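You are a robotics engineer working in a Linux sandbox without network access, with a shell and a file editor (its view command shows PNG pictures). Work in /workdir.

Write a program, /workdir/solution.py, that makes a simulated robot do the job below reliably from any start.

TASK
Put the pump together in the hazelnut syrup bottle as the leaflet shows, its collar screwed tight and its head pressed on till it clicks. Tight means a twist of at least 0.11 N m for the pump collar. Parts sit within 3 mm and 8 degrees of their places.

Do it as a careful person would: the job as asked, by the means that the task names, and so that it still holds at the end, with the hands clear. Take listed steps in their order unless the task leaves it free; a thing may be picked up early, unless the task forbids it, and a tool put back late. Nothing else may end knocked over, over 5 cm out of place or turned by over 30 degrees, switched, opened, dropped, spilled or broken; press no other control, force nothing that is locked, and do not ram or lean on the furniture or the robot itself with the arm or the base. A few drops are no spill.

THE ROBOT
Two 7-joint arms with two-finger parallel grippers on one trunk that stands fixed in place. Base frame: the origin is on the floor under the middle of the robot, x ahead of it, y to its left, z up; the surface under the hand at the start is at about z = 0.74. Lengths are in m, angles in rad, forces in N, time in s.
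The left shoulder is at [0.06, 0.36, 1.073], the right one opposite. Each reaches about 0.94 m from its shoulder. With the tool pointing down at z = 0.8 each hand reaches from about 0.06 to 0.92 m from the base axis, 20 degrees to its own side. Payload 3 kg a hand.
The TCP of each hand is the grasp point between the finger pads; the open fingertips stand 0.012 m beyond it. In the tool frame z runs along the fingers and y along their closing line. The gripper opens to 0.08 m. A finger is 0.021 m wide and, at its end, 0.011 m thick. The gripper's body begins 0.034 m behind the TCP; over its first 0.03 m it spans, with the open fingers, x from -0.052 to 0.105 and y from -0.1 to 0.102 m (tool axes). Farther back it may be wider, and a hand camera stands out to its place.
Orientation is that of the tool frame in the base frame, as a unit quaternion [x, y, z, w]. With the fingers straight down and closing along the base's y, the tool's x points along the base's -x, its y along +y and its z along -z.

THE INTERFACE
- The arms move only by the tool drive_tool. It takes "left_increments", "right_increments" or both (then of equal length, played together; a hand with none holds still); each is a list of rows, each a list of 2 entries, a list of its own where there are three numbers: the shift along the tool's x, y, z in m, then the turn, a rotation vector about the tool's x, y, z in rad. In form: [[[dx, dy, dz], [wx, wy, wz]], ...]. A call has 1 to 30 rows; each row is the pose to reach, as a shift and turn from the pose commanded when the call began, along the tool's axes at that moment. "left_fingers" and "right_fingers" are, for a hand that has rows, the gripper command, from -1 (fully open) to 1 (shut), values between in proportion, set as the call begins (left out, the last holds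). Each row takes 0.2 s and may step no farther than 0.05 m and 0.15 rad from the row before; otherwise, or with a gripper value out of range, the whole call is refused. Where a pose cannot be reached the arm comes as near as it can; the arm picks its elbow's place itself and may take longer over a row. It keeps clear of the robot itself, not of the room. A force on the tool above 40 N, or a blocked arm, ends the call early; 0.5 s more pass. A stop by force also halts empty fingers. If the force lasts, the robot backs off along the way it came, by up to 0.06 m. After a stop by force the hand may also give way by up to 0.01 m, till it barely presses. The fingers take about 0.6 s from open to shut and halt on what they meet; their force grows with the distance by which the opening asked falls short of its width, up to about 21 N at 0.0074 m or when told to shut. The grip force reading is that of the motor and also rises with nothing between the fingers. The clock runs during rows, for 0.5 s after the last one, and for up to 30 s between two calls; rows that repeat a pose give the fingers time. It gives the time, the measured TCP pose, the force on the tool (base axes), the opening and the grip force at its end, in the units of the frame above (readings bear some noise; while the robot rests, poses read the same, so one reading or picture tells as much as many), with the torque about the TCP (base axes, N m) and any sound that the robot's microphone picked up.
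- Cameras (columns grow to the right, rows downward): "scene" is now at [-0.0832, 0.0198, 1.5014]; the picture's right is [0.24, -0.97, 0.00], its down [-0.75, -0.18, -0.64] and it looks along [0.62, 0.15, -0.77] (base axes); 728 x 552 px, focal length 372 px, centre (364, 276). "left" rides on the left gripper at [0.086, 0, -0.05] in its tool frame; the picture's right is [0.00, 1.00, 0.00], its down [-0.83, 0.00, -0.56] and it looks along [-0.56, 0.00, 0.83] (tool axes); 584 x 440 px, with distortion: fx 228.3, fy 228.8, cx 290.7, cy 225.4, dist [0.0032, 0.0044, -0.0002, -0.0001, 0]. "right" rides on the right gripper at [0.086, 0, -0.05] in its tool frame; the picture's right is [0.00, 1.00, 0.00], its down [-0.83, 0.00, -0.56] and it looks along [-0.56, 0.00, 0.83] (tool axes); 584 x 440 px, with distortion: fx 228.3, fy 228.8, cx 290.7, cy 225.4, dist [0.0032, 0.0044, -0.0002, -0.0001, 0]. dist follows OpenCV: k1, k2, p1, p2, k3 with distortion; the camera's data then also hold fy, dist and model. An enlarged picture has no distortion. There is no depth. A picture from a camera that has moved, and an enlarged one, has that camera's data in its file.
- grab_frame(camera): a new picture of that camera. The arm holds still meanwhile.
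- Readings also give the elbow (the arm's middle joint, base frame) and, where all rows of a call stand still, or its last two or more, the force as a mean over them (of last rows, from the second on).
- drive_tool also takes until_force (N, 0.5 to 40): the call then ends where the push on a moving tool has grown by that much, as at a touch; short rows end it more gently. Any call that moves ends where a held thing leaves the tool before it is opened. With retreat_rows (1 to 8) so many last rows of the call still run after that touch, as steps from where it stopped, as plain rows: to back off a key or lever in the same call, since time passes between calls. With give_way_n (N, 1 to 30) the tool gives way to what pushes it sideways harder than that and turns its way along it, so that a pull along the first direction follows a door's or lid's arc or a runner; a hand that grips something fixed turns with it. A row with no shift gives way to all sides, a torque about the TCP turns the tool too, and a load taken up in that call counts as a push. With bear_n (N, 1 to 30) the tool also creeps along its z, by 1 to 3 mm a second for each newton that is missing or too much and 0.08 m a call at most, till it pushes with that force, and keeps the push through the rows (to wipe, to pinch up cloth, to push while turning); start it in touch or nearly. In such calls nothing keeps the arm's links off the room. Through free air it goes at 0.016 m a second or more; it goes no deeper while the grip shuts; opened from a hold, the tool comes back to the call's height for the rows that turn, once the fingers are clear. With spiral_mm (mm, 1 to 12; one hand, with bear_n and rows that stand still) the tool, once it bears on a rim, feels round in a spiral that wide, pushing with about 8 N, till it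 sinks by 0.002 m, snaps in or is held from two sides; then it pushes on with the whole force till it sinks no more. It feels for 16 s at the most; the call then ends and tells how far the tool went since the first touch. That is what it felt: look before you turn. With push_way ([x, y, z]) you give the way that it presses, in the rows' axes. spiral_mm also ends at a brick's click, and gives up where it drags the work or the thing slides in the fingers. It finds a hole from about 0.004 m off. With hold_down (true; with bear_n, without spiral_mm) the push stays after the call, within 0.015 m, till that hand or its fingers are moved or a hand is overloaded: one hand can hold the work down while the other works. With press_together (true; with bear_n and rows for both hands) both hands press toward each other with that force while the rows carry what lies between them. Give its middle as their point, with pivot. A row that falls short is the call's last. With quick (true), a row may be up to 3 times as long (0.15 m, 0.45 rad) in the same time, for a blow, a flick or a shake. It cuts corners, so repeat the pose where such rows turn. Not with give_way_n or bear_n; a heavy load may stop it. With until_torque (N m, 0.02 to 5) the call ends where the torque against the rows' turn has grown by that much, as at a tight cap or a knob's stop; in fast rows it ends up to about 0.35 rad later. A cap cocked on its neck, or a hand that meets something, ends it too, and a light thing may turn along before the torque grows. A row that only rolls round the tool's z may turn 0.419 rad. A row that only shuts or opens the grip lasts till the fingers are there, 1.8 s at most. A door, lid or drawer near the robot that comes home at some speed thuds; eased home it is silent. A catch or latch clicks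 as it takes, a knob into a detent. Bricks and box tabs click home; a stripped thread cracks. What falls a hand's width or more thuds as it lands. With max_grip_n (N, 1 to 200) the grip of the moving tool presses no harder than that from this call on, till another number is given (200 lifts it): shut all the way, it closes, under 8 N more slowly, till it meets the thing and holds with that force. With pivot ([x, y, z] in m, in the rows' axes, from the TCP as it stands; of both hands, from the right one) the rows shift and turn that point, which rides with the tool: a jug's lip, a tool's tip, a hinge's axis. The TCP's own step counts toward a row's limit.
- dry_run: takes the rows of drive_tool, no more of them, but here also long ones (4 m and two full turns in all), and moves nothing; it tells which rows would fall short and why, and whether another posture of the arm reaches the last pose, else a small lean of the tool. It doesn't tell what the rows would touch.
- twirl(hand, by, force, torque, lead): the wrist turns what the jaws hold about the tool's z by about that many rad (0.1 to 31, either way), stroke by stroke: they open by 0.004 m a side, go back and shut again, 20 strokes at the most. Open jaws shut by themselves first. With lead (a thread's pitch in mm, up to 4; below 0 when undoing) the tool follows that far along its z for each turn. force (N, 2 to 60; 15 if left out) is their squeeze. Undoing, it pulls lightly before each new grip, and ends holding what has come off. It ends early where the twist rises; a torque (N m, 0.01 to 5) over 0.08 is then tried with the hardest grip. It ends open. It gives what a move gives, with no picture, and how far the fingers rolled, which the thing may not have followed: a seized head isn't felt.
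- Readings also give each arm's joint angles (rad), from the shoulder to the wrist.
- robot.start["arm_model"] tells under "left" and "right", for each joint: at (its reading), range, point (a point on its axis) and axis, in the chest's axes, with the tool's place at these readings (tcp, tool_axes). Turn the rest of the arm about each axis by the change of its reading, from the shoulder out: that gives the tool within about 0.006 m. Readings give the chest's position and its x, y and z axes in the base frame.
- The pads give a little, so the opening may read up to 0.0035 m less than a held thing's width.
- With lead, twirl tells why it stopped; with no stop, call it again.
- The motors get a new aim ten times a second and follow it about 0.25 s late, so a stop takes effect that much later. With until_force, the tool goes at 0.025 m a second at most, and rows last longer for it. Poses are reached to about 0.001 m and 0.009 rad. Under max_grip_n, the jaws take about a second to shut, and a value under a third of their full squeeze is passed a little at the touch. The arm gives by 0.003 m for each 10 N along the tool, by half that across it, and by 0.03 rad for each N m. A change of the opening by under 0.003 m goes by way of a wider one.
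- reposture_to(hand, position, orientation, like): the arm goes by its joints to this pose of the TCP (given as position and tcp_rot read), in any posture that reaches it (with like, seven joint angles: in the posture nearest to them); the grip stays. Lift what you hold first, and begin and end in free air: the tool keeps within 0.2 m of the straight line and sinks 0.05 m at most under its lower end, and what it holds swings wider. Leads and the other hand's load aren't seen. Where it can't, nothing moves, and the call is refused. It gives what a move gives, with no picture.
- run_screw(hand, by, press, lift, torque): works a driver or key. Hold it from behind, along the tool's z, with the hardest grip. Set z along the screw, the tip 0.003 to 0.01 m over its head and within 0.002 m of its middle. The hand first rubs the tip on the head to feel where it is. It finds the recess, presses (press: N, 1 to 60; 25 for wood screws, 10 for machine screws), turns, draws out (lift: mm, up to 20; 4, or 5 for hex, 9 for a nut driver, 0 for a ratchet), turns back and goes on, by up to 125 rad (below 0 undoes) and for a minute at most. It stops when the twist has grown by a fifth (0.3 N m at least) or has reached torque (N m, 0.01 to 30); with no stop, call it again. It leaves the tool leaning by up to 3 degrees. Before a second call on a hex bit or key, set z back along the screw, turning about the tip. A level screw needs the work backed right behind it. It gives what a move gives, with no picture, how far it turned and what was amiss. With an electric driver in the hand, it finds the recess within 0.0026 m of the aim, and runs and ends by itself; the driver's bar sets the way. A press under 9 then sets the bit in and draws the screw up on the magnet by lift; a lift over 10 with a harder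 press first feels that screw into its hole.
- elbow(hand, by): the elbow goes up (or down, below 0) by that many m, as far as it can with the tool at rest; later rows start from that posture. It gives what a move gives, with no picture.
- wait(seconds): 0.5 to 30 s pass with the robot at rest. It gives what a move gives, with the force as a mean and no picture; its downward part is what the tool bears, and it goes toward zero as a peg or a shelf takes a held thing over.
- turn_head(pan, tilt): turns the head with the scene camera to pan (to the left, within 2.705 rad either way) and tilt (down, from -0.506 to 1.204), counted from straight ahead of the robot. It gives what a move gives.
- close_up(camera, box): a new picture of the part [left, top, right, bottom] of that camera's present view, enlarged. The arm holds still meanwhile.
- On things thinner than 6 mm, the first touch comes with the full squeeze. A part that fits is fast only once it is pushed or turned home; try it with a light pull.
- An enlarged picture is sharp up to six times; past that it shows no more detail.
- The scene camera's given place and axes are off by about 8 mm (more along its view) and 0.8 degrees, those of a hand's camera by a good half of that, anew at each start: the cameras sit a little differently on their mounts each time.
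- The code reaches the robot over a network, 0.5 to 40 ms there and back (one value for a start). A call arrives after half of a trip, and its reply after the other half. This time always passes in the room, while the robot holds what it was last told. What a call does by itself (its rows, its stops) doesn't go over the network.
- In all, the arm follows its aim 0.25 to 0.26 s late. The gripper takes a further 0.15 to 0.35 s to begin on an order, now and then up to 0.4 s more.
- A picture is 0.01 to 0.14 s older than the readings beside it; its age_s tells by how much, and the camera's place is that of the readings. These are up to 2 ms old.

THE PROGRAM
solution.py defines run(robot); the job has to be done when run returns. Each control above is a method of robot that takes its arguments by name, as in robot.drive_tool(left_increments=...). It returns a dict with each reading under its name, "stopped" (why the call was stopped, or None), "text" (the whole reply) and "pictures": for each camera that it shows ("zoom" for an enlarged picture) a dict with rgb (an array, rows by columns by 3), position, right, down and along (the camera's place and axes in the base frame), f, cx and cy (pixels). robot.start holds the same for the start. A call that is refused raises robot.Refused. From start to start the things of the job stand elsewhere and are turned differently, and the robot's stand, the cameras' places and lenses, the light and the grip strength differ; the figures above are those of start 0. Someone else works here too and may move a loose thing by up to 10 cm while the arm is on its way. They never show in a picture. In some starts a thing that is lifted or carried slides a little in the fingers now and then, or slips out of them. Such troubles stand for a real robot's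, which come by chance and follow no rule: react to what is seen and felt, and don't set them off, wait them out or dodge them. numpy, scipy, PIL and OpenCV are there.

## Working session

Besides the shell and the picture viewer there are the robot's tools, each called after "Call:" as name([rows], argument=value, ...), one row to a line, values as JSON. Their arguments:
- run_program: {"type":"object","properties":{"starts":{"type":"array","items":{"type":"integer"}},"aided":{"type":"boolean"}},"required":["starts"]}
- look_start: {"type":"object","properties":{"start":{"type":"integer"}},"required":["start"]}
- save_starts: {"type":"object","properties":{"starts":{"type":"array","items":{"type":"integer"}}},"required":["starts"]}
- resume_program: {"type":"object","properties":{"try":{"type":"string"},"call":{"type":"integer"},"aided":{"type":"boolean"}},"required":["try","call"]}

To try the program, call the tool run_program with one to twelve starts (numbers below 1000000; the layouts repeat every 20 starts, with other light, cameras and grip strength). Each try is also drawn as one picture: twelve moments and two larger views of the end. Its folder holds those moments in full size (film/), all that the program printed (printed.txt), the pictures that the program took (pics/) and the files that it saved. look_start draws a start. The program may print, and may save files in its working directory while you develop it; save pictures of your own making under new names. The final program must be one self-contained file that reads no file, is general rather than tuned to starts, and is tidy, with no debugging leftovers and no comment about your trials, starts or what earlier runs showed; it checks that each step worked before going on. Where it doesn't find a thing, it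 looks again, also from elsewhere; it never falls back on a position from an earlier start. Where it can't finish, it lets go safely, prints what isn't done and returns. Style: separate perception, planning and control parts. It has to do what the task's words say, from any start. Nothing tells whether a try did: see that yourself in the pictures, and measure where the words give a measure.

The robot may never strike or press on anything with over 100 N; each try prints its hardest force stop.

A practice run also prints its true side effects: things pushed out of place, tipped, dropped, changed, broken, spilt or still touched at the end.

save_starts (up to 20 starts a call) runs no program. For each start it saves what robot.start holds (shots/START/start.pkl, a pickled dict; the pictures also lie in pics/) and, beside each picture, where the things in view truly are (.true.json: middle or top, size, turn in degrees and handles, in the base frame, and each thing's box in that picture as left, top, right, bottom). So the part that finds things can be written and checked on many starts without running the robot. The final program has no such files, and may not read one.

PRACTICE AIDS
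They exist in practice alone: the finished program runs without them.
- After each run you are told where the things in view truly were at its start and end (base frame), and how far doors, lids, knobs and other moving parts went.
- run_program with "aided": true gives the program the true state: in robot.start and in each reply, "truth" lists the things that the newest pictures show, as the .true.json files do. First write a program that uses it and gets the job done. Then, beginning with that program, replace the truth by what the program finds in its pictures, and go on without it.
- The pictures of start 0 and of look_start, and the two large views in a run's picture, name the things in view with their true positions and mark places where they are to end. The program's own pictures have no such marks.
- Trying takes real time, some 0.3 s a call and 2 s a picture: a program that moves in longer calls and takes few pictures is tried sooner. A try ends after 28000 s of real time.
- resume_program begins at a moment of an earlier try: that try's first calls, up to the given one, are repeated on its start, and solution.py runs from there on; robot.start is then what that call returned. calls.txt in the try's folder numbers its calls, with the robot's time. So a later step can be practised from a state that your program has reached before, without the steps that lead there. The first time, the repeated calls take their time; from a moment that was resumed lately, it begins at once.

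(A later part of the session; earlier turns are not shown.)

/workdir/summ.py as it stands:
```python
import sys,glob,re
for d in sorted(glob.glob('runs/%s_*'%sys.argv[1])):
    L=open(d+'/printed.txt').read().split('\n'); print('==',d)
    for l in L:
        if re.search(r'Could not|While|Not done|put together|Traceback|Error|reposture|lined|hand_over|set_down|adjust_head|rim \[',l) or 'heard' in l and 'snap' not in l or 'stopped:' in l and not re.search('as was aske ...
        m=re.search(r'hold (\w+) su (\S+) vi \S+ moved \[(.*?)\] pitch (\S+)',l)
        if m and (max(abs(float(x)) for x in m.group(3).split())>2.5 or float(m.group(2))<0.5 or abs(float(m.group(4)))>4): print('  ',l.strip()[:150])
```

```bash
cd /workdir; cat src/20_view.py
```

```text
# ======================================================================================
# Perception: pictures, and fitting shapes to their edges
# ======================================================================================

# Straight edges of the finger on the tool's +y side, in mm from the middle of its pad; the pad's come first.
FINGER_EDGES = MM * np.array([
    [[8.89, 9.51, -5.2], [8.89, 9.46, 8]], [[7.3, 8.04, -6.73], [-7.3, 8.04, -6.73]],
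    [[-8.83, 1, -6.23], [-8.83, 7.5, -6.23]], [[6.9, 1.5, 10.45], [6.9, 8, 10.45]],
    [[-8.83, 0.07, -5.2], [-8.83, 0.07, -0.7]], [[-8.94, 8.57, -7.73], [-11.56, 22.22, -30.73]],
    [[8.88, 16.44, -7.73], [9.68, 26.1, -23.73]], [[8.83, 14.35, -5.2], [8.83, 14.21, 8]],
    [[8.83, 1, -6.23], [8.83, 7.5, -6.23]]])
FINGERTIP = 0.012


def sample(image, pixels):
    """The image's values at an array of (column, row) places."""
    flat = np.asarray(pixels, np.float32).reshape(-1, 2)
    padded = np.vstack([flat, np.zeros((-len(flat) % 1024, 2), np.float32)]).reshape(-1, 1024, 2)
    values = cv2.remap(image, padded, None, cv2.INTER_LINEAR, borderMode=cv2.BORDER_REPLICATE)
    return values.reshape(-1, *image.shape[2:])[:len(flat)].reshape(np.shape(pixels)[:-1] + image.shape[2:])


def blur(image, sigma):
    return cv2.GaussianBlur(np.asarray(image, np.float32), (0, 0), max(sigma, 0.3))


def ramp(values, low, high):
    return np.clip((values - low) / (high - low), 0, 1).astype(np.float32)


def stated_pose(picture):
    """The camera's pose as it comes with the picture."""
    axes = np.column_stack([picture[name] for name in ("right", "down", "along")])
    return Pose(np.array(picture["position"]), Rotation.from_matrix(axes).as_matrix())


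class View:
    """A picture of a hand's camera, with the tool's pose, the camera's mount on it and the fingers' opening.

    An enlarged picture may name the whole one that it is a part of, to judge its colours by.
    """

    def __init__(self, picture, tool, mount, opening, whole=None):
        self.rgb, self.whole = picture["rgb"], whole
        self.size = np.array(self.rgb.shape[1::-1])
        self.focal = np.array([picture["f"], picture.get("fy", picture["f"])])
        self.centre = np.array([picture["cx"], picture["cy"]]) - 0.4
        self.distortion = picture.get("dist", (0, 0))[:2]
        self.tool, self.camera, self.opening = tool, tool @ mount, opening

    def _stretch(self, plane):
        squared = np.minimum((plane ** 2).sum(-1, keepdims=True), 4)
        return 1 + self.distortion[0] * squared + self.distortion[1] * squared ** 2

    def project(self, points):
        local = self.camera.local(points)
        plane = local[..., :2] / np.maximum(local[..., 2:], 1e-3)
        return self.centre + self.focal * plane * self._stretch(plane)

    def normals(self, points, tangents):
        """The picture's places of edge points, and the directions across the edges there."""
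        pixels = self.project(points)
        return pixels, unit(self.project(points + 1e-4 * tangents) - pixels)[..., ::-1] * [1, -1]

    def at_height(self, pixels, z):
        seen = plane = (np.asarray(pixels, float) - self.centre) / self.focal
        for _ in range(3):
            plane = seen / self._stretch(plane)
        rays = np.concatenate([plane, np.ones_like(plane[..., :1])], -1) @ self.camera.R.T
        return self.camera.p + rays * (z - self.camera.p[2]) / np.minimum(rays[..., 2:], -1e-3)

    def scale(self, point):
        """Pixels for each metre at that point."""
        return self.focal[0] / max(self.camera.local(point)[2], 0.02)

    def contains(self, pixels):
        return ((pixels > 3) & (pixels < self.size - 4)).all(-1)

    def sees(self, points):
        """Which points lie in the picture and not behind the own fingers or palm."""
        local, eye = self.tool.local(points), self.tool.local(self.camera.p)
        seen = self.contains(self.project(points))
        rays = local - eye
        for x in np.linspace(-0.011, 0.010, 5):
            share = (x - eye[0]) / np.minimum(rays[..., 0], -1e-6)
            beside = np.abs(eye[1] + share * rays[..., 1]) - self.opening / 2
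            z = eye[2] + share * rays[..., 2]
            finger = (beside > -0.5 * MM) & (beside < 0.016 - 0.7 * np.minimum(z + 0.005, 0)) & (z < FINGERTIP)
            seen &= (share > 1.02) | ~(finger | (z < -0.03))
        return seen

    @cached_property
    def smooth(self):
        return blur(self.rgb, 0.8)

    @cached_property
    def tones(self):
        return tones(self)

    def grain(self, sigma):
        """For each pixel the way that edges near it run, as cosine and sine of twice their normal's angle."""
        shrink = max(1.0, sigma / 3)
        image = blur(self.rgb, 0.6 * shrink)
        dx, dy = (cv2.Sobel(image, -1, *order) * shrink / 8 for order in ((1, 0), (0, 1)))
        xx, yy, xy = ((a * b).mean(2) for a, b in ((dx, dx), (dy, dy), (dx, dy)))
        way = np.dstack([xx - yy, 2 * xy]) / (xx + yy + 6)[..., None]
        return blur(way, sigma) * math.sqrt(1 + (sigma / shrink / 1.5) ** 2)

    def edges(self, points, tangents, reach):
        """Looks across each expected edge for a real one; gives its place, the normal and its strength."""
        pixels, normals = self.normals(points, tangents)
        reach = max(2, round(reach))
        offsets = np.arange(-reach - 1, reach + 2)
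        line = pixels[:, None] + offsets[:, None] * normals[:, None]
        along = normals[:, None, ::-1] * [1, -1]
        profile = sum(sample(self.smooth, line + shift * along) for shift in (-1.5, 0, 1.5)) / 3
        slope = np.sqrt((((profile[:, 2:] - profile[:, :-2]) / 2) ** 2).mean(-1))
        peak = (slope[:, 1:-1] >= slope[:, :-2]) & (slope[:, 1:-1] > slope[:, 2:])
        merit = peak * np.sqrt(slope[:, 1:-1]) * np.exp(-(offsets[2:-2] / reach) ** 2)
        rows, best = np.arange(len(points)), merit.argmax(1)
        before, top, after = (slope[rows, best + k] for k in range(3))
        offset = offsets[best + 2] + np.clip((before - after) / np.minimum(2 * (before - 2 * top + after), -1e-9), -1, 1)
        strength = top * (merit.max(1) > 0) * self.contains(pixels)
        return pixels + offset[:, None] * normals, normals, strength


def finger_edges(opening, count, edges=FINGER_EDGES):
    shares = np.linspace(0, 1, count)[:, None]
    points = (edges[:, :1] + shares * (edges[:, 1:] - edges[:, :1]) + [0, opening / 2, 0]).reshape(-1, 3)
    tangents = np.repeat(unit(edges[:, 1] - edges[:, 0]), count, 0)
    return np.vstack([points, points * [1, -1, 1]]), np.vstack([tangents, tangents * [1, -1, 1]])


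def rough_mount(picture, nominal, opening):
    """Shifts the camera's nominal mount till the dark finger pads lie where the picture shows them."""
    view = View(picture, Pose(np.zeros(3)), nominal, opening)
    grey = np.log(blur(view.rgb.mean(2), 1.0) + 10)
    points, tangents = finger_edges(opening, 4, FINGER_EDGES[:5])
    pixels, normals = view.normals(points, tangents)
    pads = view.project(np.outer(np.sign(points[:, 1]), [0, opening / 2 + 0.004, 0]) + 0.002 * UP)
    outward = normals * np.sign(((pixels - pads) * normals).sum(1, keepdims=True))
    shifts = lattice(span(14, 1), span(14, 1), span(21, 1.5) + 3) * MM @ nominal.R.T
    pixels = view.project(points - shifts[:, None])
    contrast = np.clip(sample(grey, pixels + 2.5 * outward) - sample(grey, pixels - 2.5 * outward), -0.6, 0.6)
    return Pose(nominal.p + shifts[contrast.mean(1).argmax()], nominal.R)


def refine_mount(shots, mount, reaches):
    """Fits the mount to the fingers' edges in (picture, opening) pairs; also gives the share of edges met."""
    views = [View(picture, Pose(np.zeros(3)), mount, opening) for picture, opening in shots]
    openings = sorted({view.opening for view in views})

    def mounted(x):
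        return mount @ Pose(x[:3] * MM, turn(x[3:6] * MM))

    def expected(x, view):
        view.camera = mounted(x)
        return finger_edges(view.opening + x[6 + openings.index(view.opening)] * MM, 12)

    def misses(x, found):
        return np.concatenate([((view.project(expected(x, view)[0]) - pixels) * normals).sum(1)[strength > 1.5]
                               for view, (pixels, normals, strength) in zip(views, found)])

    def residuals(x, found, soft):
        miss = misses(x, found) / soft
        return np.r_[np.sign(miss) * soft * np.sqrt(np.log1p(miss ** 2)), x[3:6] / 16, x[6:] * 5]

    x = np.zeros(6 + len(openings))
    for reach in reaches:
        found = [view.edges(*expected(x, view), reach) for view in views]
        x = least_squares(residuals, x, args=(found, reach / 6)).x
    return mounted(x), float(np.mean(np.abs(misses(x, found)) < 0.6))


class Match(NamedTuple):
    """A fitted pose, the share of the visible outline that meets edges, and the share that is visible."""
    pose: Pose
    support: float
    visible: float


def moved(pose, pivot, change):
    """The pose after a shift and a turn about the pivot, both in the outer frame's axes."""
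    rotation = turn(change[3:])
    return Pose(rotation @ (pose.p - pivot) + pivot + change[:3], rotation @ pose.R)


def outline(view, shape, pose, step, screens=()):
    """The shape's edges that the view can see past the screens, which are (shape, pose) pairs."""
    points, tangents = shape.contour(pose.local(view.camera.p), step)
    points, tangents = pose(points), tangents @ pose.R.T
    seen = view.sees(points)
    for other, place in screens:
        seen &= ~other.hides(place.local(points), place.local(view.camera.p))
    return points[seen], tangents[seen], seen.mean()


def scan(view, shape, starts, changes, softness, keep, tone=None, screens=()):
    """Tries each change on each starting pose; gives the best poses of different starts, with their scores."""
    grain = view.grain(softness * view.scale(starts[0](shape.middle)))
    rotations, ranking = turn(changes[:, 3:]).transpose(0, 2, 1), []
    for start in starts:
        pivot = start(shape.middle)

        def places(points):
            return view.project((points - pivot) @ rotations + pivot + changes[:, None, :3])

        points, tangents, _ = outline(view, shape, start, 2.5 * MM, screens)
        if len(points) < 8:
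            continue
        nx, ny = view.normals(points, tangents)[1].T
        score = (sample(grain, places(points)) * np.column_stack([nx * nx - ny * ny, 2 * nx * ny])).sum(2).mean(1)
        if tone is not None:
            score = score + sample(tone, places(start(shape.core))).mean(1)
        ranking.append((float(score.max()), moved(start, pivot, changes[score.argmax()])))
    return sorted(ranking, key=lambda entry: -entry[0])[:keep]


def fit(views, shape, pose, leeway, reaches=(2.0, 1.2, 0.8, 0.5, 0.4), screens=()):
    """Draws the pose onto the edges in the views. The leeway is the spread allowed for shift and turn."""
    pivot, start, change = pose(shape.middle), pose, np.zeros(6)
    for reach in reaches:
        slopes, misses, softs, met, visible = [], [], [], [], []
        for view in views:
            points, tangents, share = outline(view, shape, pose, 1.0 * MM, screens)
            visible.append(share)
            if not len(points):
                continue
            scale = view.scale(pivot)
            pixels, normals, strength = view.edges(points, tangents, max(reach * MM * scale, 3))
            here = view.project(points)
            across = np.column_stack([((view.project(points + 1e-5 * axis) - here) * normals).sum(1) / 1e-5
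                                      for axis in np.eye(3)])
            noise = math.hypot(0.4, 0.08 * MM * scale)
            miss, clear = ((pixels - here) * normals).sum(1) / noise, strength > 1.2
            slopes.append(np.hstack([across, np.cross(points - pose(shape.middle), across)])[clear] / noise)
            misses.append(miss[clear])
            softs.append(np.full(clear.sum(), max(1.0, reach * MM * scale / 4 / noise)))
            met.append(clear & (np.abs(miss) < 2))
        if sum(map(len, misses)) < 8:
            return Match(pose, 0.0, float(max(visible)))
        slope, miss, soft = np.vstack(slopes), np.concatenate(misses), np.concatenate(softs)
        step = np.zeros(6)
        for _ in range(5):
            weight = 40 * len(views) / len(miss) / (1 + ((miss - slope @ step) / soft) ** 2)
            step = np.linalg.solve((slope.T * weight) @ slope + np.diag(1 / leeway ** 2),
                                   (slope.T * weight) @ miss - change / leeway ** 2)
        change = change + step
        pose = moved(start, pivot, change)
    return Match(pose, float(np.concatenate(met).mean()), float(max(visible)))


def leeway(sideways, upward, tilt, yaw):
    return np.array([sideways * MM, sideways * MM, upward * MM, tilt * DEG, tilt * DEG, yaw * DEG])
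```

```bash
cd /workdir; cat src/25_find.py; cat lk.py
```

```text
# ======================================================================================
# Perception: finding things on the table
# ======================================================================================

CELL = 0.005
CELLS_X, CELLS_Y = np.arange(0.15, 1.05, CELL), np.arange(-0.5, 0.5, CELL)
WORK_AREA = np.array([[0.22, -0.42], [0.88, 0.42]])


def table_colour(view):
    """The logarithm of the table's colour in this picture."""
    if view.whole is not None:
        pixels = lattice(*(np.arange(8, size - 8, 12) for size in view.size))
        there = sample(view.whole.smooth, view.whole.project(view.at_height(pixels, TABLE)))
        return table_colour(view.whole) + np.median(np.log((sample(view.smooth, pixels) + 4) / (there + 4)), 0)
    spots = lattice(np.arange(0.38, 0.72, 0.01), np.arange(-0.28, 0.38, 0.01), TABLE)
    spots = spots[view.sees(spots)]
    samples = sample(view.smooth, view.project(spots)) if len(spots) > 30 else view.smooth[::8, ::8].reshape(-1, 3)
    samples = np.log(samples + 4)
    colour = np.median(samples, 0)
    for _ in range(4):
        weights = np.exp(-((samples - colour) ** 2).sum(1) / 0.25 ** 2) + 1e-9
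        colour = weights @ samples / weights.sum()
    return colour


def tones(view):
    """How much each pixel looks like each kind of thing, judged against the table."""
    colour = (np.log(view.smooth + 4) - table_colour(view)).astype(np.float32)
    bright, warm = colour.mean(2), colour[..., 0] - colour[..., 2]
    patch = 0.003 * view.scale(view.at_height(view.size / 2, TABLE))
    dx, dy = (cv2.Sobel(bright, -1, *order) / 8 for order in ((1, 0), (0, 1)))
    xx, yy, xy = (blur(a * b, patch) for a, b in ((dx, dx), (dy, dy), (dx, dy)))
    crossing = np.sqrt(np.maximum((xx + yy) / 2 - np.hypot((xx - yy) / 2, xy), 0))
    busy = blur(ramp(np.hypot(dx, dy), 0.015, 0.05), patch)
    return {"pale": ramp(bright, 0.15, 0.35) * ramp(-warm, -0.3, -0.2),
            "amber": ramp(warm, 0.22, 0.38) * ramp(-bright, -0.2, 0),
            "ivory": ramp(warm, 0.07, 0.14) * ramp(-warm, -0.32, -0.24) * ramp(bright, -0.3, -0.1),
            "blue": ramp(-warm, 0.25, 0.55),
            "dark": ramp(-bright, 0.25, 0.55) * ramp(-np.abs(warm), -0.25, -0.12),
            "wiry": busy * ramp(crossing, 0.006, 0.025) * ramp(-blur(bright, patch), -0.35, -0.15)}


def fine_detail(view, size):
    """Which pixels lie on lines about so many pixels wide."""
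    grey = np.log(view.rgb.mean(2) + 25)
    return ramp(np.abs(blur(grey, size / 3) - blur(grey, size)), 0.04, 0.08)


def pattern(thing):
    """Points of the thing that should show its tone, and points round it that should not."""
    if thing is LEAFLET:
        inner = lattice([0.01, 0.03, 0.06], np.linspace(-0.2, 0.2, 11), 0)
        inner[:, 2] = inner[:, 0] * math.tan(60 * DEG)
        return inner, np.vstack([lattice(-0.012, np.linspace(-0.2, 0.2, 11), 0),
                                 lattice([0.0, 0.01, 0.02], [-0.22, 0.22], 0)])
    if thing is STAND:
        along = np.linspace(-0.02, 0.176, 9)
        return (lattice(along, [-0.029, 0.029], STAND_HEIGHT),
                np.vstack([lattice(along, [-0.046, 0.046], STAND_HEIGHT),
                           lattice([-0.037, 0.193], span(0.03, 0.015), STAND_HEIGHT)]))
    angles = np.arange(12) * math.tau / 12
    ring = np.column_stack([np.cos(angles), np.sin(angles), 0 * angles])
    if thing is BOTTLE:
        return np.vstack([0.018 * ring[::3] + z * UP for z in (0.01, 0.05, 0.095, 0.115)]), 0.05 * ring
    inner, outer = (0.004, 0.024) if thing is SPRING else (0.007, 0.032)
    return inner * ring[::2] + 0.014 * UP, outer * ring + 0.014 * UP


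def sweep(layers, inner, outer, yaws, outer_weight):
    """Scores each table cell for the pattern; layers are (view, tone, mask). Gives the best score and its yaw."""
    planes = {}
    for z in np.unique(np.r_[inner[:, 2], outer[:, 2]]):
        points, plane = lattice(CELLS_X, CELLS_Y, TABLE + z), 0
        for view, tone, mask in layers:
            pixels = view.project(points)
            seen = view.sees(points) * sample(mask, pixels)
            plane = plane + np.column_stack([sample(tone, pixels) * seen, seen])
        planes[z] = np.pad(plane.reshape(len(CELLS_X), len(CELLS_Y), 2), ((50, 50), (50, 50), (0, 0))).astype(np.float32)

    def mean(points):
        total = sum(planes[z][i:i + len(CELLS_X), j:j + len(CELLS_Y)]
                    for (i, j), z in zip(np.rint(points[:, :2] / CELL).astype(int) + 50, points[:, 2]))
        return total[..., 0] / np.maximum(total[..., 1], 0.6 * len(points))

    scores = np.array([mean(inner @ about_z(yaw).T) - outer_weight * mean(outer @ about_z(yaw).T) for yaw in yaws])
    return scores.max(0), np.asarray(yaws)[scores.argmax(0)]


def clear_of(view, known):
    """A mask of the pixels that none of the known things, given with their poses, covers."""
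    mask = np.ones(view.rgb.shape[:2], np.float32)
    for thing, pose in known.items():
        points = thing.shape.skin
        if thing is STAND:
            continue
        if thing is BARREL:
            points = points[points[:, 2] > 0.08]
        pixels = np.clip(view.project(pose(points)), -5000, 5000).astype(np.int32)
        hull = cv2.convexHull(pixels)
        cv2.fillConvexPoly(mask, hull, 0)
        cv2.polylines(mask, [hull], True, 0, max(1, round(0.008 * view.scale(pose.p))))
    return mask


def seeds(thing, views, known, count):
    """The likeliest places of the thing in the views, best first, as (score, pose on the table)."""
    layers = [(view, view.tones[thing.tone], clear_of(view, known)) for view in views]
    yaws = {LEAFLET: span(30 * DEG, 2 * DEG), STAND: span(90 * DEG, 3 * DEG) - math.pi / 2}.get(thing, [0.0])
    small = isinstance(thing, Part)
    score, yaw = sweep(layers, *pattern(thing), yaws, 1.5 if small else 1.0)
    places = lattice(CELLS_X, CELLS_Y, TABLE).reshape(*score.shape, 3)
    if thing is LEAFLET:
        score[np.abs(places[..., 1]) > 0.35] = -1
    else:
        score[((places[..., :2] < WORK_AREA[0]) | (places[..., :2] > WORK_AREA[1])).any(-1)] = -1
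    found = []
    while len(found) < count and score.max() > 0.02:
        cell = np.unravel_index(score.argmax(), score.shape)
        found.append((float(score[cell]), Pose(places[cell], about_z(yaw[cell]))))
        score[np.linalg.norm(places - places[cell], axis=-1) < 0.028] = -1
    return found


def resting(thing, rotation, place, level):
    """The thing's pose at that rotation with its middle over the place and its lowest point on the level."""
    middle, lowest = rotation @ thing.shape.middle, (thing.shape.skin @ rotation[2]).min()
    return Pose(np.array([place[0] - middle[0], place[1] - middle[1], level - lowest]), rotation)


def stand_gap(stand, point):
    """How far the point lies outside the stand's plate; below zero inside."""
    low, high = STAND.shape.wire[:, :2].min(0), STAND.shape.wire[:, :2].max(0)
    local = stand.local(point)[:2]
    return float(np.maximum(low - local, local - high).max())


def on_ray(view, thing, rotation, point, level):
    """The thing resting on the level, its middle on the line of sight to the point."""
    height = resting(thing, rotation, point, level)(thing.shape.middle)[2]
    return resting(thing, rotation, view.at_height(view.project(point), height), level)


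def supported(view, thing, pose, known):
    """The poses that look like this one in the view and rest on the table or on the stand's plate."""
    for level, side in ((TABLE, 1), (TABLE + STAND_HEIGHT, -1)):
        candidate = on_ray(view, thing, pose.R, pose(thing.shape.middle), level)
        gap = stand_gap(known[STAND], candidate(thing.shape.middle)) if STAND in known else 1.0
        if side * gap > -0.003:
            yield candidate


def screens_of(known, thing):
    return [(other.shape, pose) for other, pose in known.items() if other is not thing and other is not LEAFLET]


def is_lying(pose):
    return abs(pose.axis[2]) < 0.7


def spun(thing, pose):
    """The pose, and for the spring also its other turns about its own axis, which are hard to tell apart."""
    return [pose @ Pose(np.zeros(3), about_z(k * math.tau / 6)) for k in range(6 if thing is SPRING else 1)]


def track(view, thing, pose, screens, reach, slack=leeway(2, 0.2, 0.5, 5), rises=0):
    """Fits the thing to the view, within the reach of where it is expected to rest and at one of the rises."""
    step = max(0.4 * MM, reach / 8)
    yaws = span(9 * DEG, 3 * DEG) if thing is HEAD or is_lying(pose) else span(4 * DEG, DEG) if thing is STAND else 0
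    changes = lattice(span(reach, step), span(reach, step), rises, 0, 0, yaws)
    starts = scan(view, thing.shape, spun(thing, pose), changes, 0.8 * step, 2, screens=screens)
    reaches = (max(1.2, 1.5 * step / MM), 0.8, 0.5, 0.4)
    return max((fit([view], thing.shape, start, slack, reaches, screens) for _, start in starts),
               key=lambda match: match.support, default=Match(pose, 0.0, 0.0))


def credit(view, thing, match):
    """How well the match explains the picture, by its outline and its tone."""
    core = match.pose(thing.shape.core)
    tone = sample(view.tones[thing.tone], view.project(core))[view.sees(core)]
    return match.support * math.sqrt(tone.mean() if len(tone) else 0)


def identify(views, thing, point, known):
    """The best pose of the thing at rest near the point as the first view sees it, and its credit in all views."""
    view, screens, verdicts = views[0], screens_of(known, thing), [(0.0, None)]
    shifts = lattice(span(0.02, 2 * MM), span(0.02, 2 * MM), 0, 0, 0, 0)
    for tilt in thing.tilts:
        count = 24 if thing is HEAD or tilt % 180 else 1
        rotations = [about_z(k * math.tau / count) @ thing.rest(tilt) for k in range(count)]
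        starts = [on_ray(view, thing, rotation, point, TABLE) for rotation in rotations]
        for _, rough in scan(view, thing.shape, starts, shifts, 1.3 * MM, 2, view.tones[thing.tone], screens):
            for start in supported(view, thing, rough, known):
                first = track(view, thing, start, screens, 3 * MM)
                if credit(view, thing, first) < 0.5 * max(verdict[0] for verdict in verdicts):
                    continue
                matches = [first] + [track(other, thing, first.pose, screens, 4 * MM) for other in views[1:]]
                shown = np.array([match.visible for match in matches]) ** 2
                credits = [credit(each, thing, match) for each, match in zip(views, matches)]
                best = matches[np.argmax(credits * shown)]
                verdicts.append((float(shown @ credits / max(shown.sum(), 0.5)), best.pose))
    return max(verdicts, key=lambda verdict: verdict[0])


def find_hold(view, part, hold):
    """Fits the part in the fingers, near the hold that is expected; the view's frame must be the tool's."""
    changes = lattice(span(9 * MM, MM), 0, span(14 * MM, MM), 0, span(15 * DEG, 3 * DEG), 0)
    if abs(hold.axis[0]) > 0.7:
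        changes = changes[:, [2, 1, 0, 3, 4, 5]]
    spins = span(20 * DEG, 5 * DEG) if part is HEAD else [0]
    starts = [start @ Pose(np.zeros(3), about_z(spin)) for start in spun(part, hold) for spin in spins]
    slack = np.array([1.5 * MM, 0.5 * MM, 1.5 * MM, 0.7 * DEG, 3 * DEG, 0.7 * DEG])
    slack[3:] += 8 * DEG * np.abs(hold.axis) * [1, 0, 1]
    starts = [hold] + [start for _, start in scan(view, part.shape, starts, changes, 0.7 * MM, 2)]
    matches = [fit([view], part.shape, start, slack, (1.2, 0.8, 0.5, 0.4)) for start in starts]

    def merit(match):
        spin = abs(turn_of(hold.R.T @ match.pose.R)[2]) * (part is HEAD)
        return match.support - 10 * length(match.pose.p - hold.p) - 0.7 * spin

    return max(matches, key=merit)


def label_heading(view, bottle):
    """The heading of the label's middle, from an upright edge between pale paper and glass; None if none shows."""
    angles = np.arange(360) * DEG
    outward = np.column_stack([np.cos(angles), np.sin(angles), 0 * angles])
    points = bottle.p + LABEL_RADIUS * outward[:, None] + np.linspace(*LABEL_HEIGHTS, 25)[:, None] * UP
    bright = np.log(sample(view.smooth, view.project(points))[..., 1] + 4)
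    facing = (unit((view.camera.p - points[:, 0]) * [1, 1, 0]) * outward).sum(1)
    usable = (facing > 0.45) & view.sees(points).all(1)
    steps = sum(np.roll(bright, -k, 0) - np.roll(bright, k, 0) for k in (1, 3, 5)) / 3
    strength, middle = max((contrast.max(), contrast.argmax() * DEG + side * LABEL_HALF_ANGLE) for side in (1, -1)
                           for contrast in [np.percentile(side * steps, 25, axis=1) * usable])
    return wrap(middle) if strength > 0.22 else None
from dev import *
def looks(run):
    out=[]
    with open('/workdir/runs/%s/looks.pkl'%run,'rb') as f:
        while True:
            try: out.append(pickle.load(f))
            except EOFError: return out
def mkview(v):
    w=View.__new__(View); w.rgb=cv2.imdecode(v['rgb'],1); w.whole=None
    for k in ('size','focal','centre','distortion','opening'): setattr(w,k,v[k])
    w.tool=Pose(*v['tool']); w.camera=Pose(*v['camera']); return w
THINGS={t.name:t for t in SEARCH_ORDER}
```

Call:
run_program(starts=[61,69,65,67,77,74], aided=true)

```text
start 61: the program ran to its end; ended at 533 s after 400 calls; force stops 0; side effects: none; picture: runs/028_start61/film.png
truly, at the start (base frame, m): hazelnut syrup bottle middle [0.318, -0.104, 0.812], turned 59.0 degrees; pump barrel middle [0.361, 0.18, 0.825], turned -88.0 degrees; pump spring middle [0.539, 0.111, 0.758], turned 110.0 degrees; pump plunger middle [0.285, 0.172, 0.747], turned 92.0 degrees; pump collar middle [0.487, -0.14, 0.756], turned 113.0 degrees; pump head middle [0.274, -0.042, 0.753], turned 122.0 degrees; drying stand middle [0.364, 0.102, 0.773], turned -88.0 degrees; pump leaflet middle [0.805, -0.04, 0.873], turned -90.0 degrees; green espresso cup middle [0.455, -0.585, 0.771], turned -110.0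 degrees
truly, at the end (base frame, m): hazelnut syrup bottle middle [0.315, -0.107, 0.812], turned 61.0 degrees; pump barrel middle [0.316, -0.107, 0.824], turned -88.0 degrees; pump plunger middle [0.315, -0.107, 0.906], turned 104.0 degrees; pump collar middle [0.315, -0.107, 0.888], turned 120.0 degrees; pump head middle [0.333, -0.116, 0.933], turned 62.0 degrees; bean funnel middle [0.43, 0.73, 0.873], turned -90.0 degrees; blue espresso cup middle [0.34, -0.59, 0.771], turned -85.0 degrees; green espresso cup middle [0.455, -0.585, 0.771], turned -110.0 degrees; worn burr middle [0.36, 0.56, 0.752], turned -70.0 degrees; red espresso cup middle [0.33, -0.7, 0.771], turned -78.0 degrees; yellow espresso cup middle [0.445, -0.695, 0.771], turned -65.0 degrees; scrap tray middle [0.51, 0.56, 0.754], turned -90.0 degrees; milk portion middle [0.55, -0.635, 0.753], turned -60.0 degrees
                                                                                                                                                                                                                                                                                                                                                                                                                                                                                                                                                                                                                                                                                                                                                                                                                                                                                                                                                                                                                                                                                                                                                                                                                                                                                                                                                                                                                                                                                                                                                       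                                                                                                                                                                                                                                                                                                                                                                                                                                                                                                                                                                                                                                                                                                                                                                                                                                                                                                                                                                                                                                           .

start 69: the program ran to its end; ended at 526 s after 382 calls; force stops 0; side effects: none; picture: runs/028_start69/film.png
truly, at the start (base frame, m): hazelnut syrup bottle middle [0.524, -0.117, 0.812], turned 17.0 degrees; pump barrel middle [0.591, 0.128, 0.825], turned -83.0 degrees; pump spring middle [0.657, 0.033, 0.747], turned -83.0 degrees; pump plunger middle [0.672, 0.19, 0.767], turned -136.0 degrees; pump collar middle [0.539, 0.255, 0.756], turned 123.0 degrees; pump head middle [0.645, -0.124, 0.753], turned 161.0 degrees; worn burr middle [0.46, 0.51, 0.752], turned -70.0 degrees; scrap tray middle [0.61, 0.51, 0.754], turned -90.0 degrees; drying stand middle [0.6, 0.051, 0.773], turned -83.0 degrees; bean funnel middle [0.53, 0.68, 0.873],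 turned -90.0 degrees
truly, at the end (base frame, m): hazelnut syrup bottle middle [0.522, -0.115, 0.812], turned 17.0 degrees; pump barrel middle [0.522, -0.115, 0.824], turned -93.0 degrees; pump plunger middle [0.522, -0.115, 0.906], turned -165.0 degrees; pump collar middle [0.522, -0.115, 0.887], turned 122.0 degrees; pump head middle [0.528, -0.134, 0.933], turned 17.0 degrees; bean funnel middle [0.53, 0.68, 0.873], turned -90.0 degrees; blue espresso cup middle [0.44, -0.64, 0.771], turned -85.0 degrees; worn burr middle [0.46, 0.51, 0.752], turned -70.0 degrees; red espresso cup middle [0.43, -0.75, 0.771], turned -78.0 degrees; green espresso cup middle [0.555, -0.635, 0.771], turned -110.0 degrees
                                                                                                                                                                                                                                                                                                                                                                                                                                                                                                                                                                                                                                                                                                                                                                                                                                                                                                                                                                                                                                                                                                                                                                                                                                                                                                                                                                                                                                                                                                                                                                                                                                                                                                                                               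                                                                                                                                                                                                                                                                                                                                                                                                                                                                                                                                                                                                                                                                                                                                                                                                                                                   .

start 65: the program ran to its end; ended at 458 s after 351 calls; force stops 0; side effects: none; picture: runs/028_start65/film.png
truly, at the start (base frame, m): hazelnut syrup bottle middle [0.487, 0.125, 0.812], turned -175.0 degrees; pump barrel middle [0.594, 0.218, 0.825], turned -91.0 degrees; pump spring middle [0.66, 0.042, 0.758], turned -27.0 degrees; pump plunger middle [0.443, -0.031, 0.767], turned 4.0 degrees; pump collar middle [0.463, 0.209, 0.756], turned 60.0 degrees; pump head middle [0.653, 0.157, 0.753], turned -25.0 degrees; worn burr middle [0.46, 0.56, 0.752], turned -70.0 degrees; drying stand middle [0.593, 0.14, 0.773], turned -91.0 degrees; scrap tray middle [0.61, 0.56, 0.754], turned -90.0 degrees; bean funnel middle [0.53, 0.73, 0.873], turned -90.0 degrees
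truly, at the end (base frame, m): hazelnut syrup bottle middle [0.484, 0.126, 0.812], turned -171.0 degrees; pump barrel middle [0.484, 0.126, 0.824], turned -87.0 degrees; pump plunger middle [0.485, 0.126, 0.906], turned 7.0 degrees; pump collar middle [0.484, 0.126, 0.888], turned 62.0 degrees; pump head middle [0.482, 0.145, 0.934], turned -171.0 degrees; bean funnel middle [0.53, 0.73, 0.873], turned -90.0 degrees; blue espresso cup middle [0.44, -0.59, 0.771], turned -85.0 degrees; worn burr middle [0.46, 0.56, 0.752], turned -70.0 degrees; red espresso cup middle [0.43, -0.7, 0.771], turned -78.0 degrees; green espresso cup middle [0.555, -0.585, 0.771], turned -110.0 degrees
                                                                                                                                                                                                                                                                                                                                                                                                                                                                                                                                                                                                                                                                                                                                                                                                                                                                                                                                                                                                                                                                                                                                                                                                                                                                                                                                                                                                                                                                                                                                                                                                                                                                                                                                                                           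                                                                                                                                                                                                                                                                                                                                                                                                                                                                                                                                                                                                                                                                                                                                                                                                                       .

start 67: the program ran to its end; ended at 488 s after 376 calls; force stops 0; side effects: none; picture: runs/028_start67/film.png
truly, at the start (base frame, m): hazelnut syrup bottle middle [0.5, -0.182, 0.812], turned 170.0 degrees; pump barrel middle [0.544, 0.064, 0.825], turned -57.0 degrees; pump spring middle [0.4, 0.038, 0.758], turned 72.0 degrees; pump plunger middle [0.459, 0.099, 0.767], turned 1.0 degrees; pump collar middle [0.45, 0.007, 0.756], turned 24.0 degrees; pump head middle [0.635, -0.021, 0.765], turned -139.0 degrees; drying stand middle [0.587, -0.001, 0.773], turned -57.0 degrees; pump leaflet middle [0.882, -0.142, 0.873], turned -82.0 degrees
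truly, at the end (base frame, m): hazelnut syrup bottle middle [0.495, -0.185, 0.812], turned 174.0 degrees; pump barrel middle [0.495, -0.185, 0.824], turned -51.0 degrees; pump plunger middle [0.495, -0.185, 0.906], turned 6.0 degrees; pump collar middle [0.495, -0.185, 0.888], turned 48.0 degrees; pump head middle [0.497, -0.165, 0.933], turned 173.0 degrees; bean funnel middle [0.53, 0.63, 0.873], turned -90.0 degrees; blue espresso cup middle [0.44, -0.69, 0.771], turned -85.0 degrees; worn burr middle [0.46, 0.46, 0.752], turned -70.0 degrees
                                                                                                                                                                                                                                                                                                                                                                                                                                                                                                                                                                                                                                                                                                                                                                                                                                                                                                                                                                                                                                                                                                                                                                                                                                                                                                                                                                                                                                                                                                                                                                                                                                                                                                                                                                                                                                                                                                                    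                                                                                                                                                                                                                                                                                                                                                                                                                                                                                                                                                                                                                                                                              .

start 77: the program ran to its end; ended at 533 s after 418 calls; force stops 0; side effects: none; picture: runs/028_start77/film.png
truly, at the start (base frame, m): hazelnut syrup bottle middle [0.493, -0.122, 0.812], turned -18.0 degrees; pump barrel middle [0.642, 0.123, 0.825], turned -79.0 degrees; pump spring middle [0.688, 0.12, 0.758], turned 44.0 degrees; pump plunger middle [0.647, -0.073, 0.767], turned -87.0 degrees; pump collar middle [0.489, 0.085, 0.756], turned -6.0 degrees; pump head middle [0.47, -0.03, 0.753], turned -156.0 degrees; drying stand middle [0.657, 0.046, 0.773], turned -79.0 degrees; pump leaflet middle [0.917, 0.122, 0.873], turned -91.0 degrees
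truly, at the end (base frame, m): hazelnut syrup bottle middle [0.489, -0.125, 0.812], turned -17.0 degrees; pump barrel middle [0.489, -0.125, 0.824], turned -77.0 degrees; pump plunger middle [0.489, -0.125, 0.906], turned -85.0 degrees; pump collar middle [0.489, -0.125, 0.887], turned -5.0 degrees; pump head middle [0.483, -0.143, 0.933], turned -17.0 degrees; bean funnel middle [0.58, 0.73, 0.873], turned -90.0 degrees; blue espresso cup middle [0.49, -0.59, 0.771], turned -85.0 degrees; worn burr middle [0.51, 0.56, 0.752], turned -70.0 degrees; red espresso cup middle [0.48, -0.7, 0.771], turned -78.0 degrees
                                                                                                                                                                                                                                                                                                                                                                                                                                                                                                                                                                                                                                                                                                                                                                                                                                                                                                                                                                                                                                                                                                                                                                                                                                                                                                                                                                                                                                                                                                                                                                                                                                                                                                                                                                                                                                               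                                                                                                                                                                                                                                                                                                                                                                                                                                                                                                                                                                                                                                                                                                                                                   .

start 74: the program ran to its end; ended at 480 s after 358 calls; force stops 0; side effects: none; picture: runs/028_start74/film.png
truly, at the start (base frame, m): hazelnut syrup bottle middle [0.456, -0.218, 0.812], turned -93.0 degrees; pump barrel middle [0.552, -0.042, 0.825], turned -93.0 degrees; pump spring middle [0.482, -0.13, 0.758], turned -92.0 degrees; pump plunger middle [0.447, -0.15, 0.767], turned 9.0 degrees; pump collar middle [0.648, -0.181, 0.756], turned -6.0 degrees; pump head middle [0.486, 0.082, 0.753], turned -63.0 degrees; drying stand middle [0.548, -0.12, 0.773], turned -93.0 degrees; pump leaflet middle [0.853, -0.182, 0.873], turned -93.0 degrees
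truly, at the end (base frame, m): hazelnut syrup bottle middle [0.453, -0.22, 0.812], turned -90.0 degrees; pump barrel middle [0.453, -0.219, 0.824], turned -89.0 degrees; pump spring middle [0.452, -0.219, 0.861], turned -83.0 degrees; pump plunger middle [0.452, -0.219, 0.906], turned 20.0 degrees; pump collar middle [0.453, -0.22, 0.887], turned 6.0 degrees; pump head middle [0.433, -0.219, 0.933], turned -90.0 degrees; bean funnel middle [0.53, 0.58, 0.873], turned -90.0 degrees; worn burr middle [0.46, 0.41, 0.752], turned -70.0 degrees; blue espresso cup middle [0.44, -0.74, 0.771], turned -85.0 degrees
                                                                                                                                                                                                                                                                                                                                                                                                                                                                                                                                                                                                                                                                                                                                                                                                                                                                                                                                                                                                                                                                                                                                                                                                                                                                                                                                                                                                                                                                                                                                                                                                                                                                                                                                                                                                                                                     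                                                                                                                                                                                                                                                                                                                                                                                                                                                                                                                                                                                                                                                                                                                                             .
```

```bash
cd /workdir; python3 summ.py 028
```

```text
== runs/028_start61
   [308] reposture [-0.126, -0.696, -0.346, 2.471, -0.229, 1.346, -0.34] [0.255, -0.679, 0.286, 2.627, 0.195, 1.18, 0.405]
   Could not press on the head yet: the right hand has no way to its goal
   [342 t=443 real=841] hand_over ['right']
   lined 1.2466526405586724 -0.17403952721679042 1.3022876979159734
   The pump is put together.
== runs/028_start65
   rim [-0.8  -0.17 -2.84]
   lined 1.6948627966949463 1.608777218951293 2.7303658570979166
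   The pump is put together.
== runs/028_start67
   Could not put on the collar yet: the collar is not where it was
   lined 1.7921995891456837 -1.6384739833238138 1.0492264019087556
   The pump is put together.
== runs/028_start69
   [321 t=424 real=812] hand_over ['right']
   [328] hold head su 0.70 vi 0.68 moved [-3.05 -0.16  0.82] pitch 7.1 w 16.2 err [ 0.6  0.2 -1.5] tilt 82.7/90 true [0.437, 0.006, 1.133] dyaw -81.0
   [345] hold head su 0.93 vi 0.87 moved [ 1.73 -0.87  1.61] pitch 5.2 w 28.5 err [ 0.3 -0.2  0.2] tilt 5.5/6 true [0.527, -0.134, 0.975] dyaw 0.0
   lined 0.5009993212689263 -0.20562569324261976 3.349086267311494
   The pump is put together.
== runs/028_start74
   lined 0.5716289712987247 -1.331721192748056 1.5799214447295316
   The pump is put together.
== runs/028_start77
   [123] hold spring su 0.57 vi 0.95 moved [-2.29  0.08 -5.03] pitch -11.4 w 14.0 err [0.5 0.4 3.8] tilt 11.5/1 true [0.492, -0.121, 0.947]
   rim [0.5  0.17 2.4 ]
   rim [0.28 0.46 1.91]
   rim [ 0.78 -0.23  2.61]
   lined 2.1070160161041027 -1.2652797956032416 3.191942035221639
   [377 t=487 real=908] adjust_head ['left', '', '', '']
   lined 2.1111506220131746 1.6669077829983983 2.444747326411503
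   [397 t=507 real=941] adjust_head ['left', '', '', '']
   lined 1.2499223336170628 -0.15327260527141537 1.5311051866468424
   The pump is put together.
```

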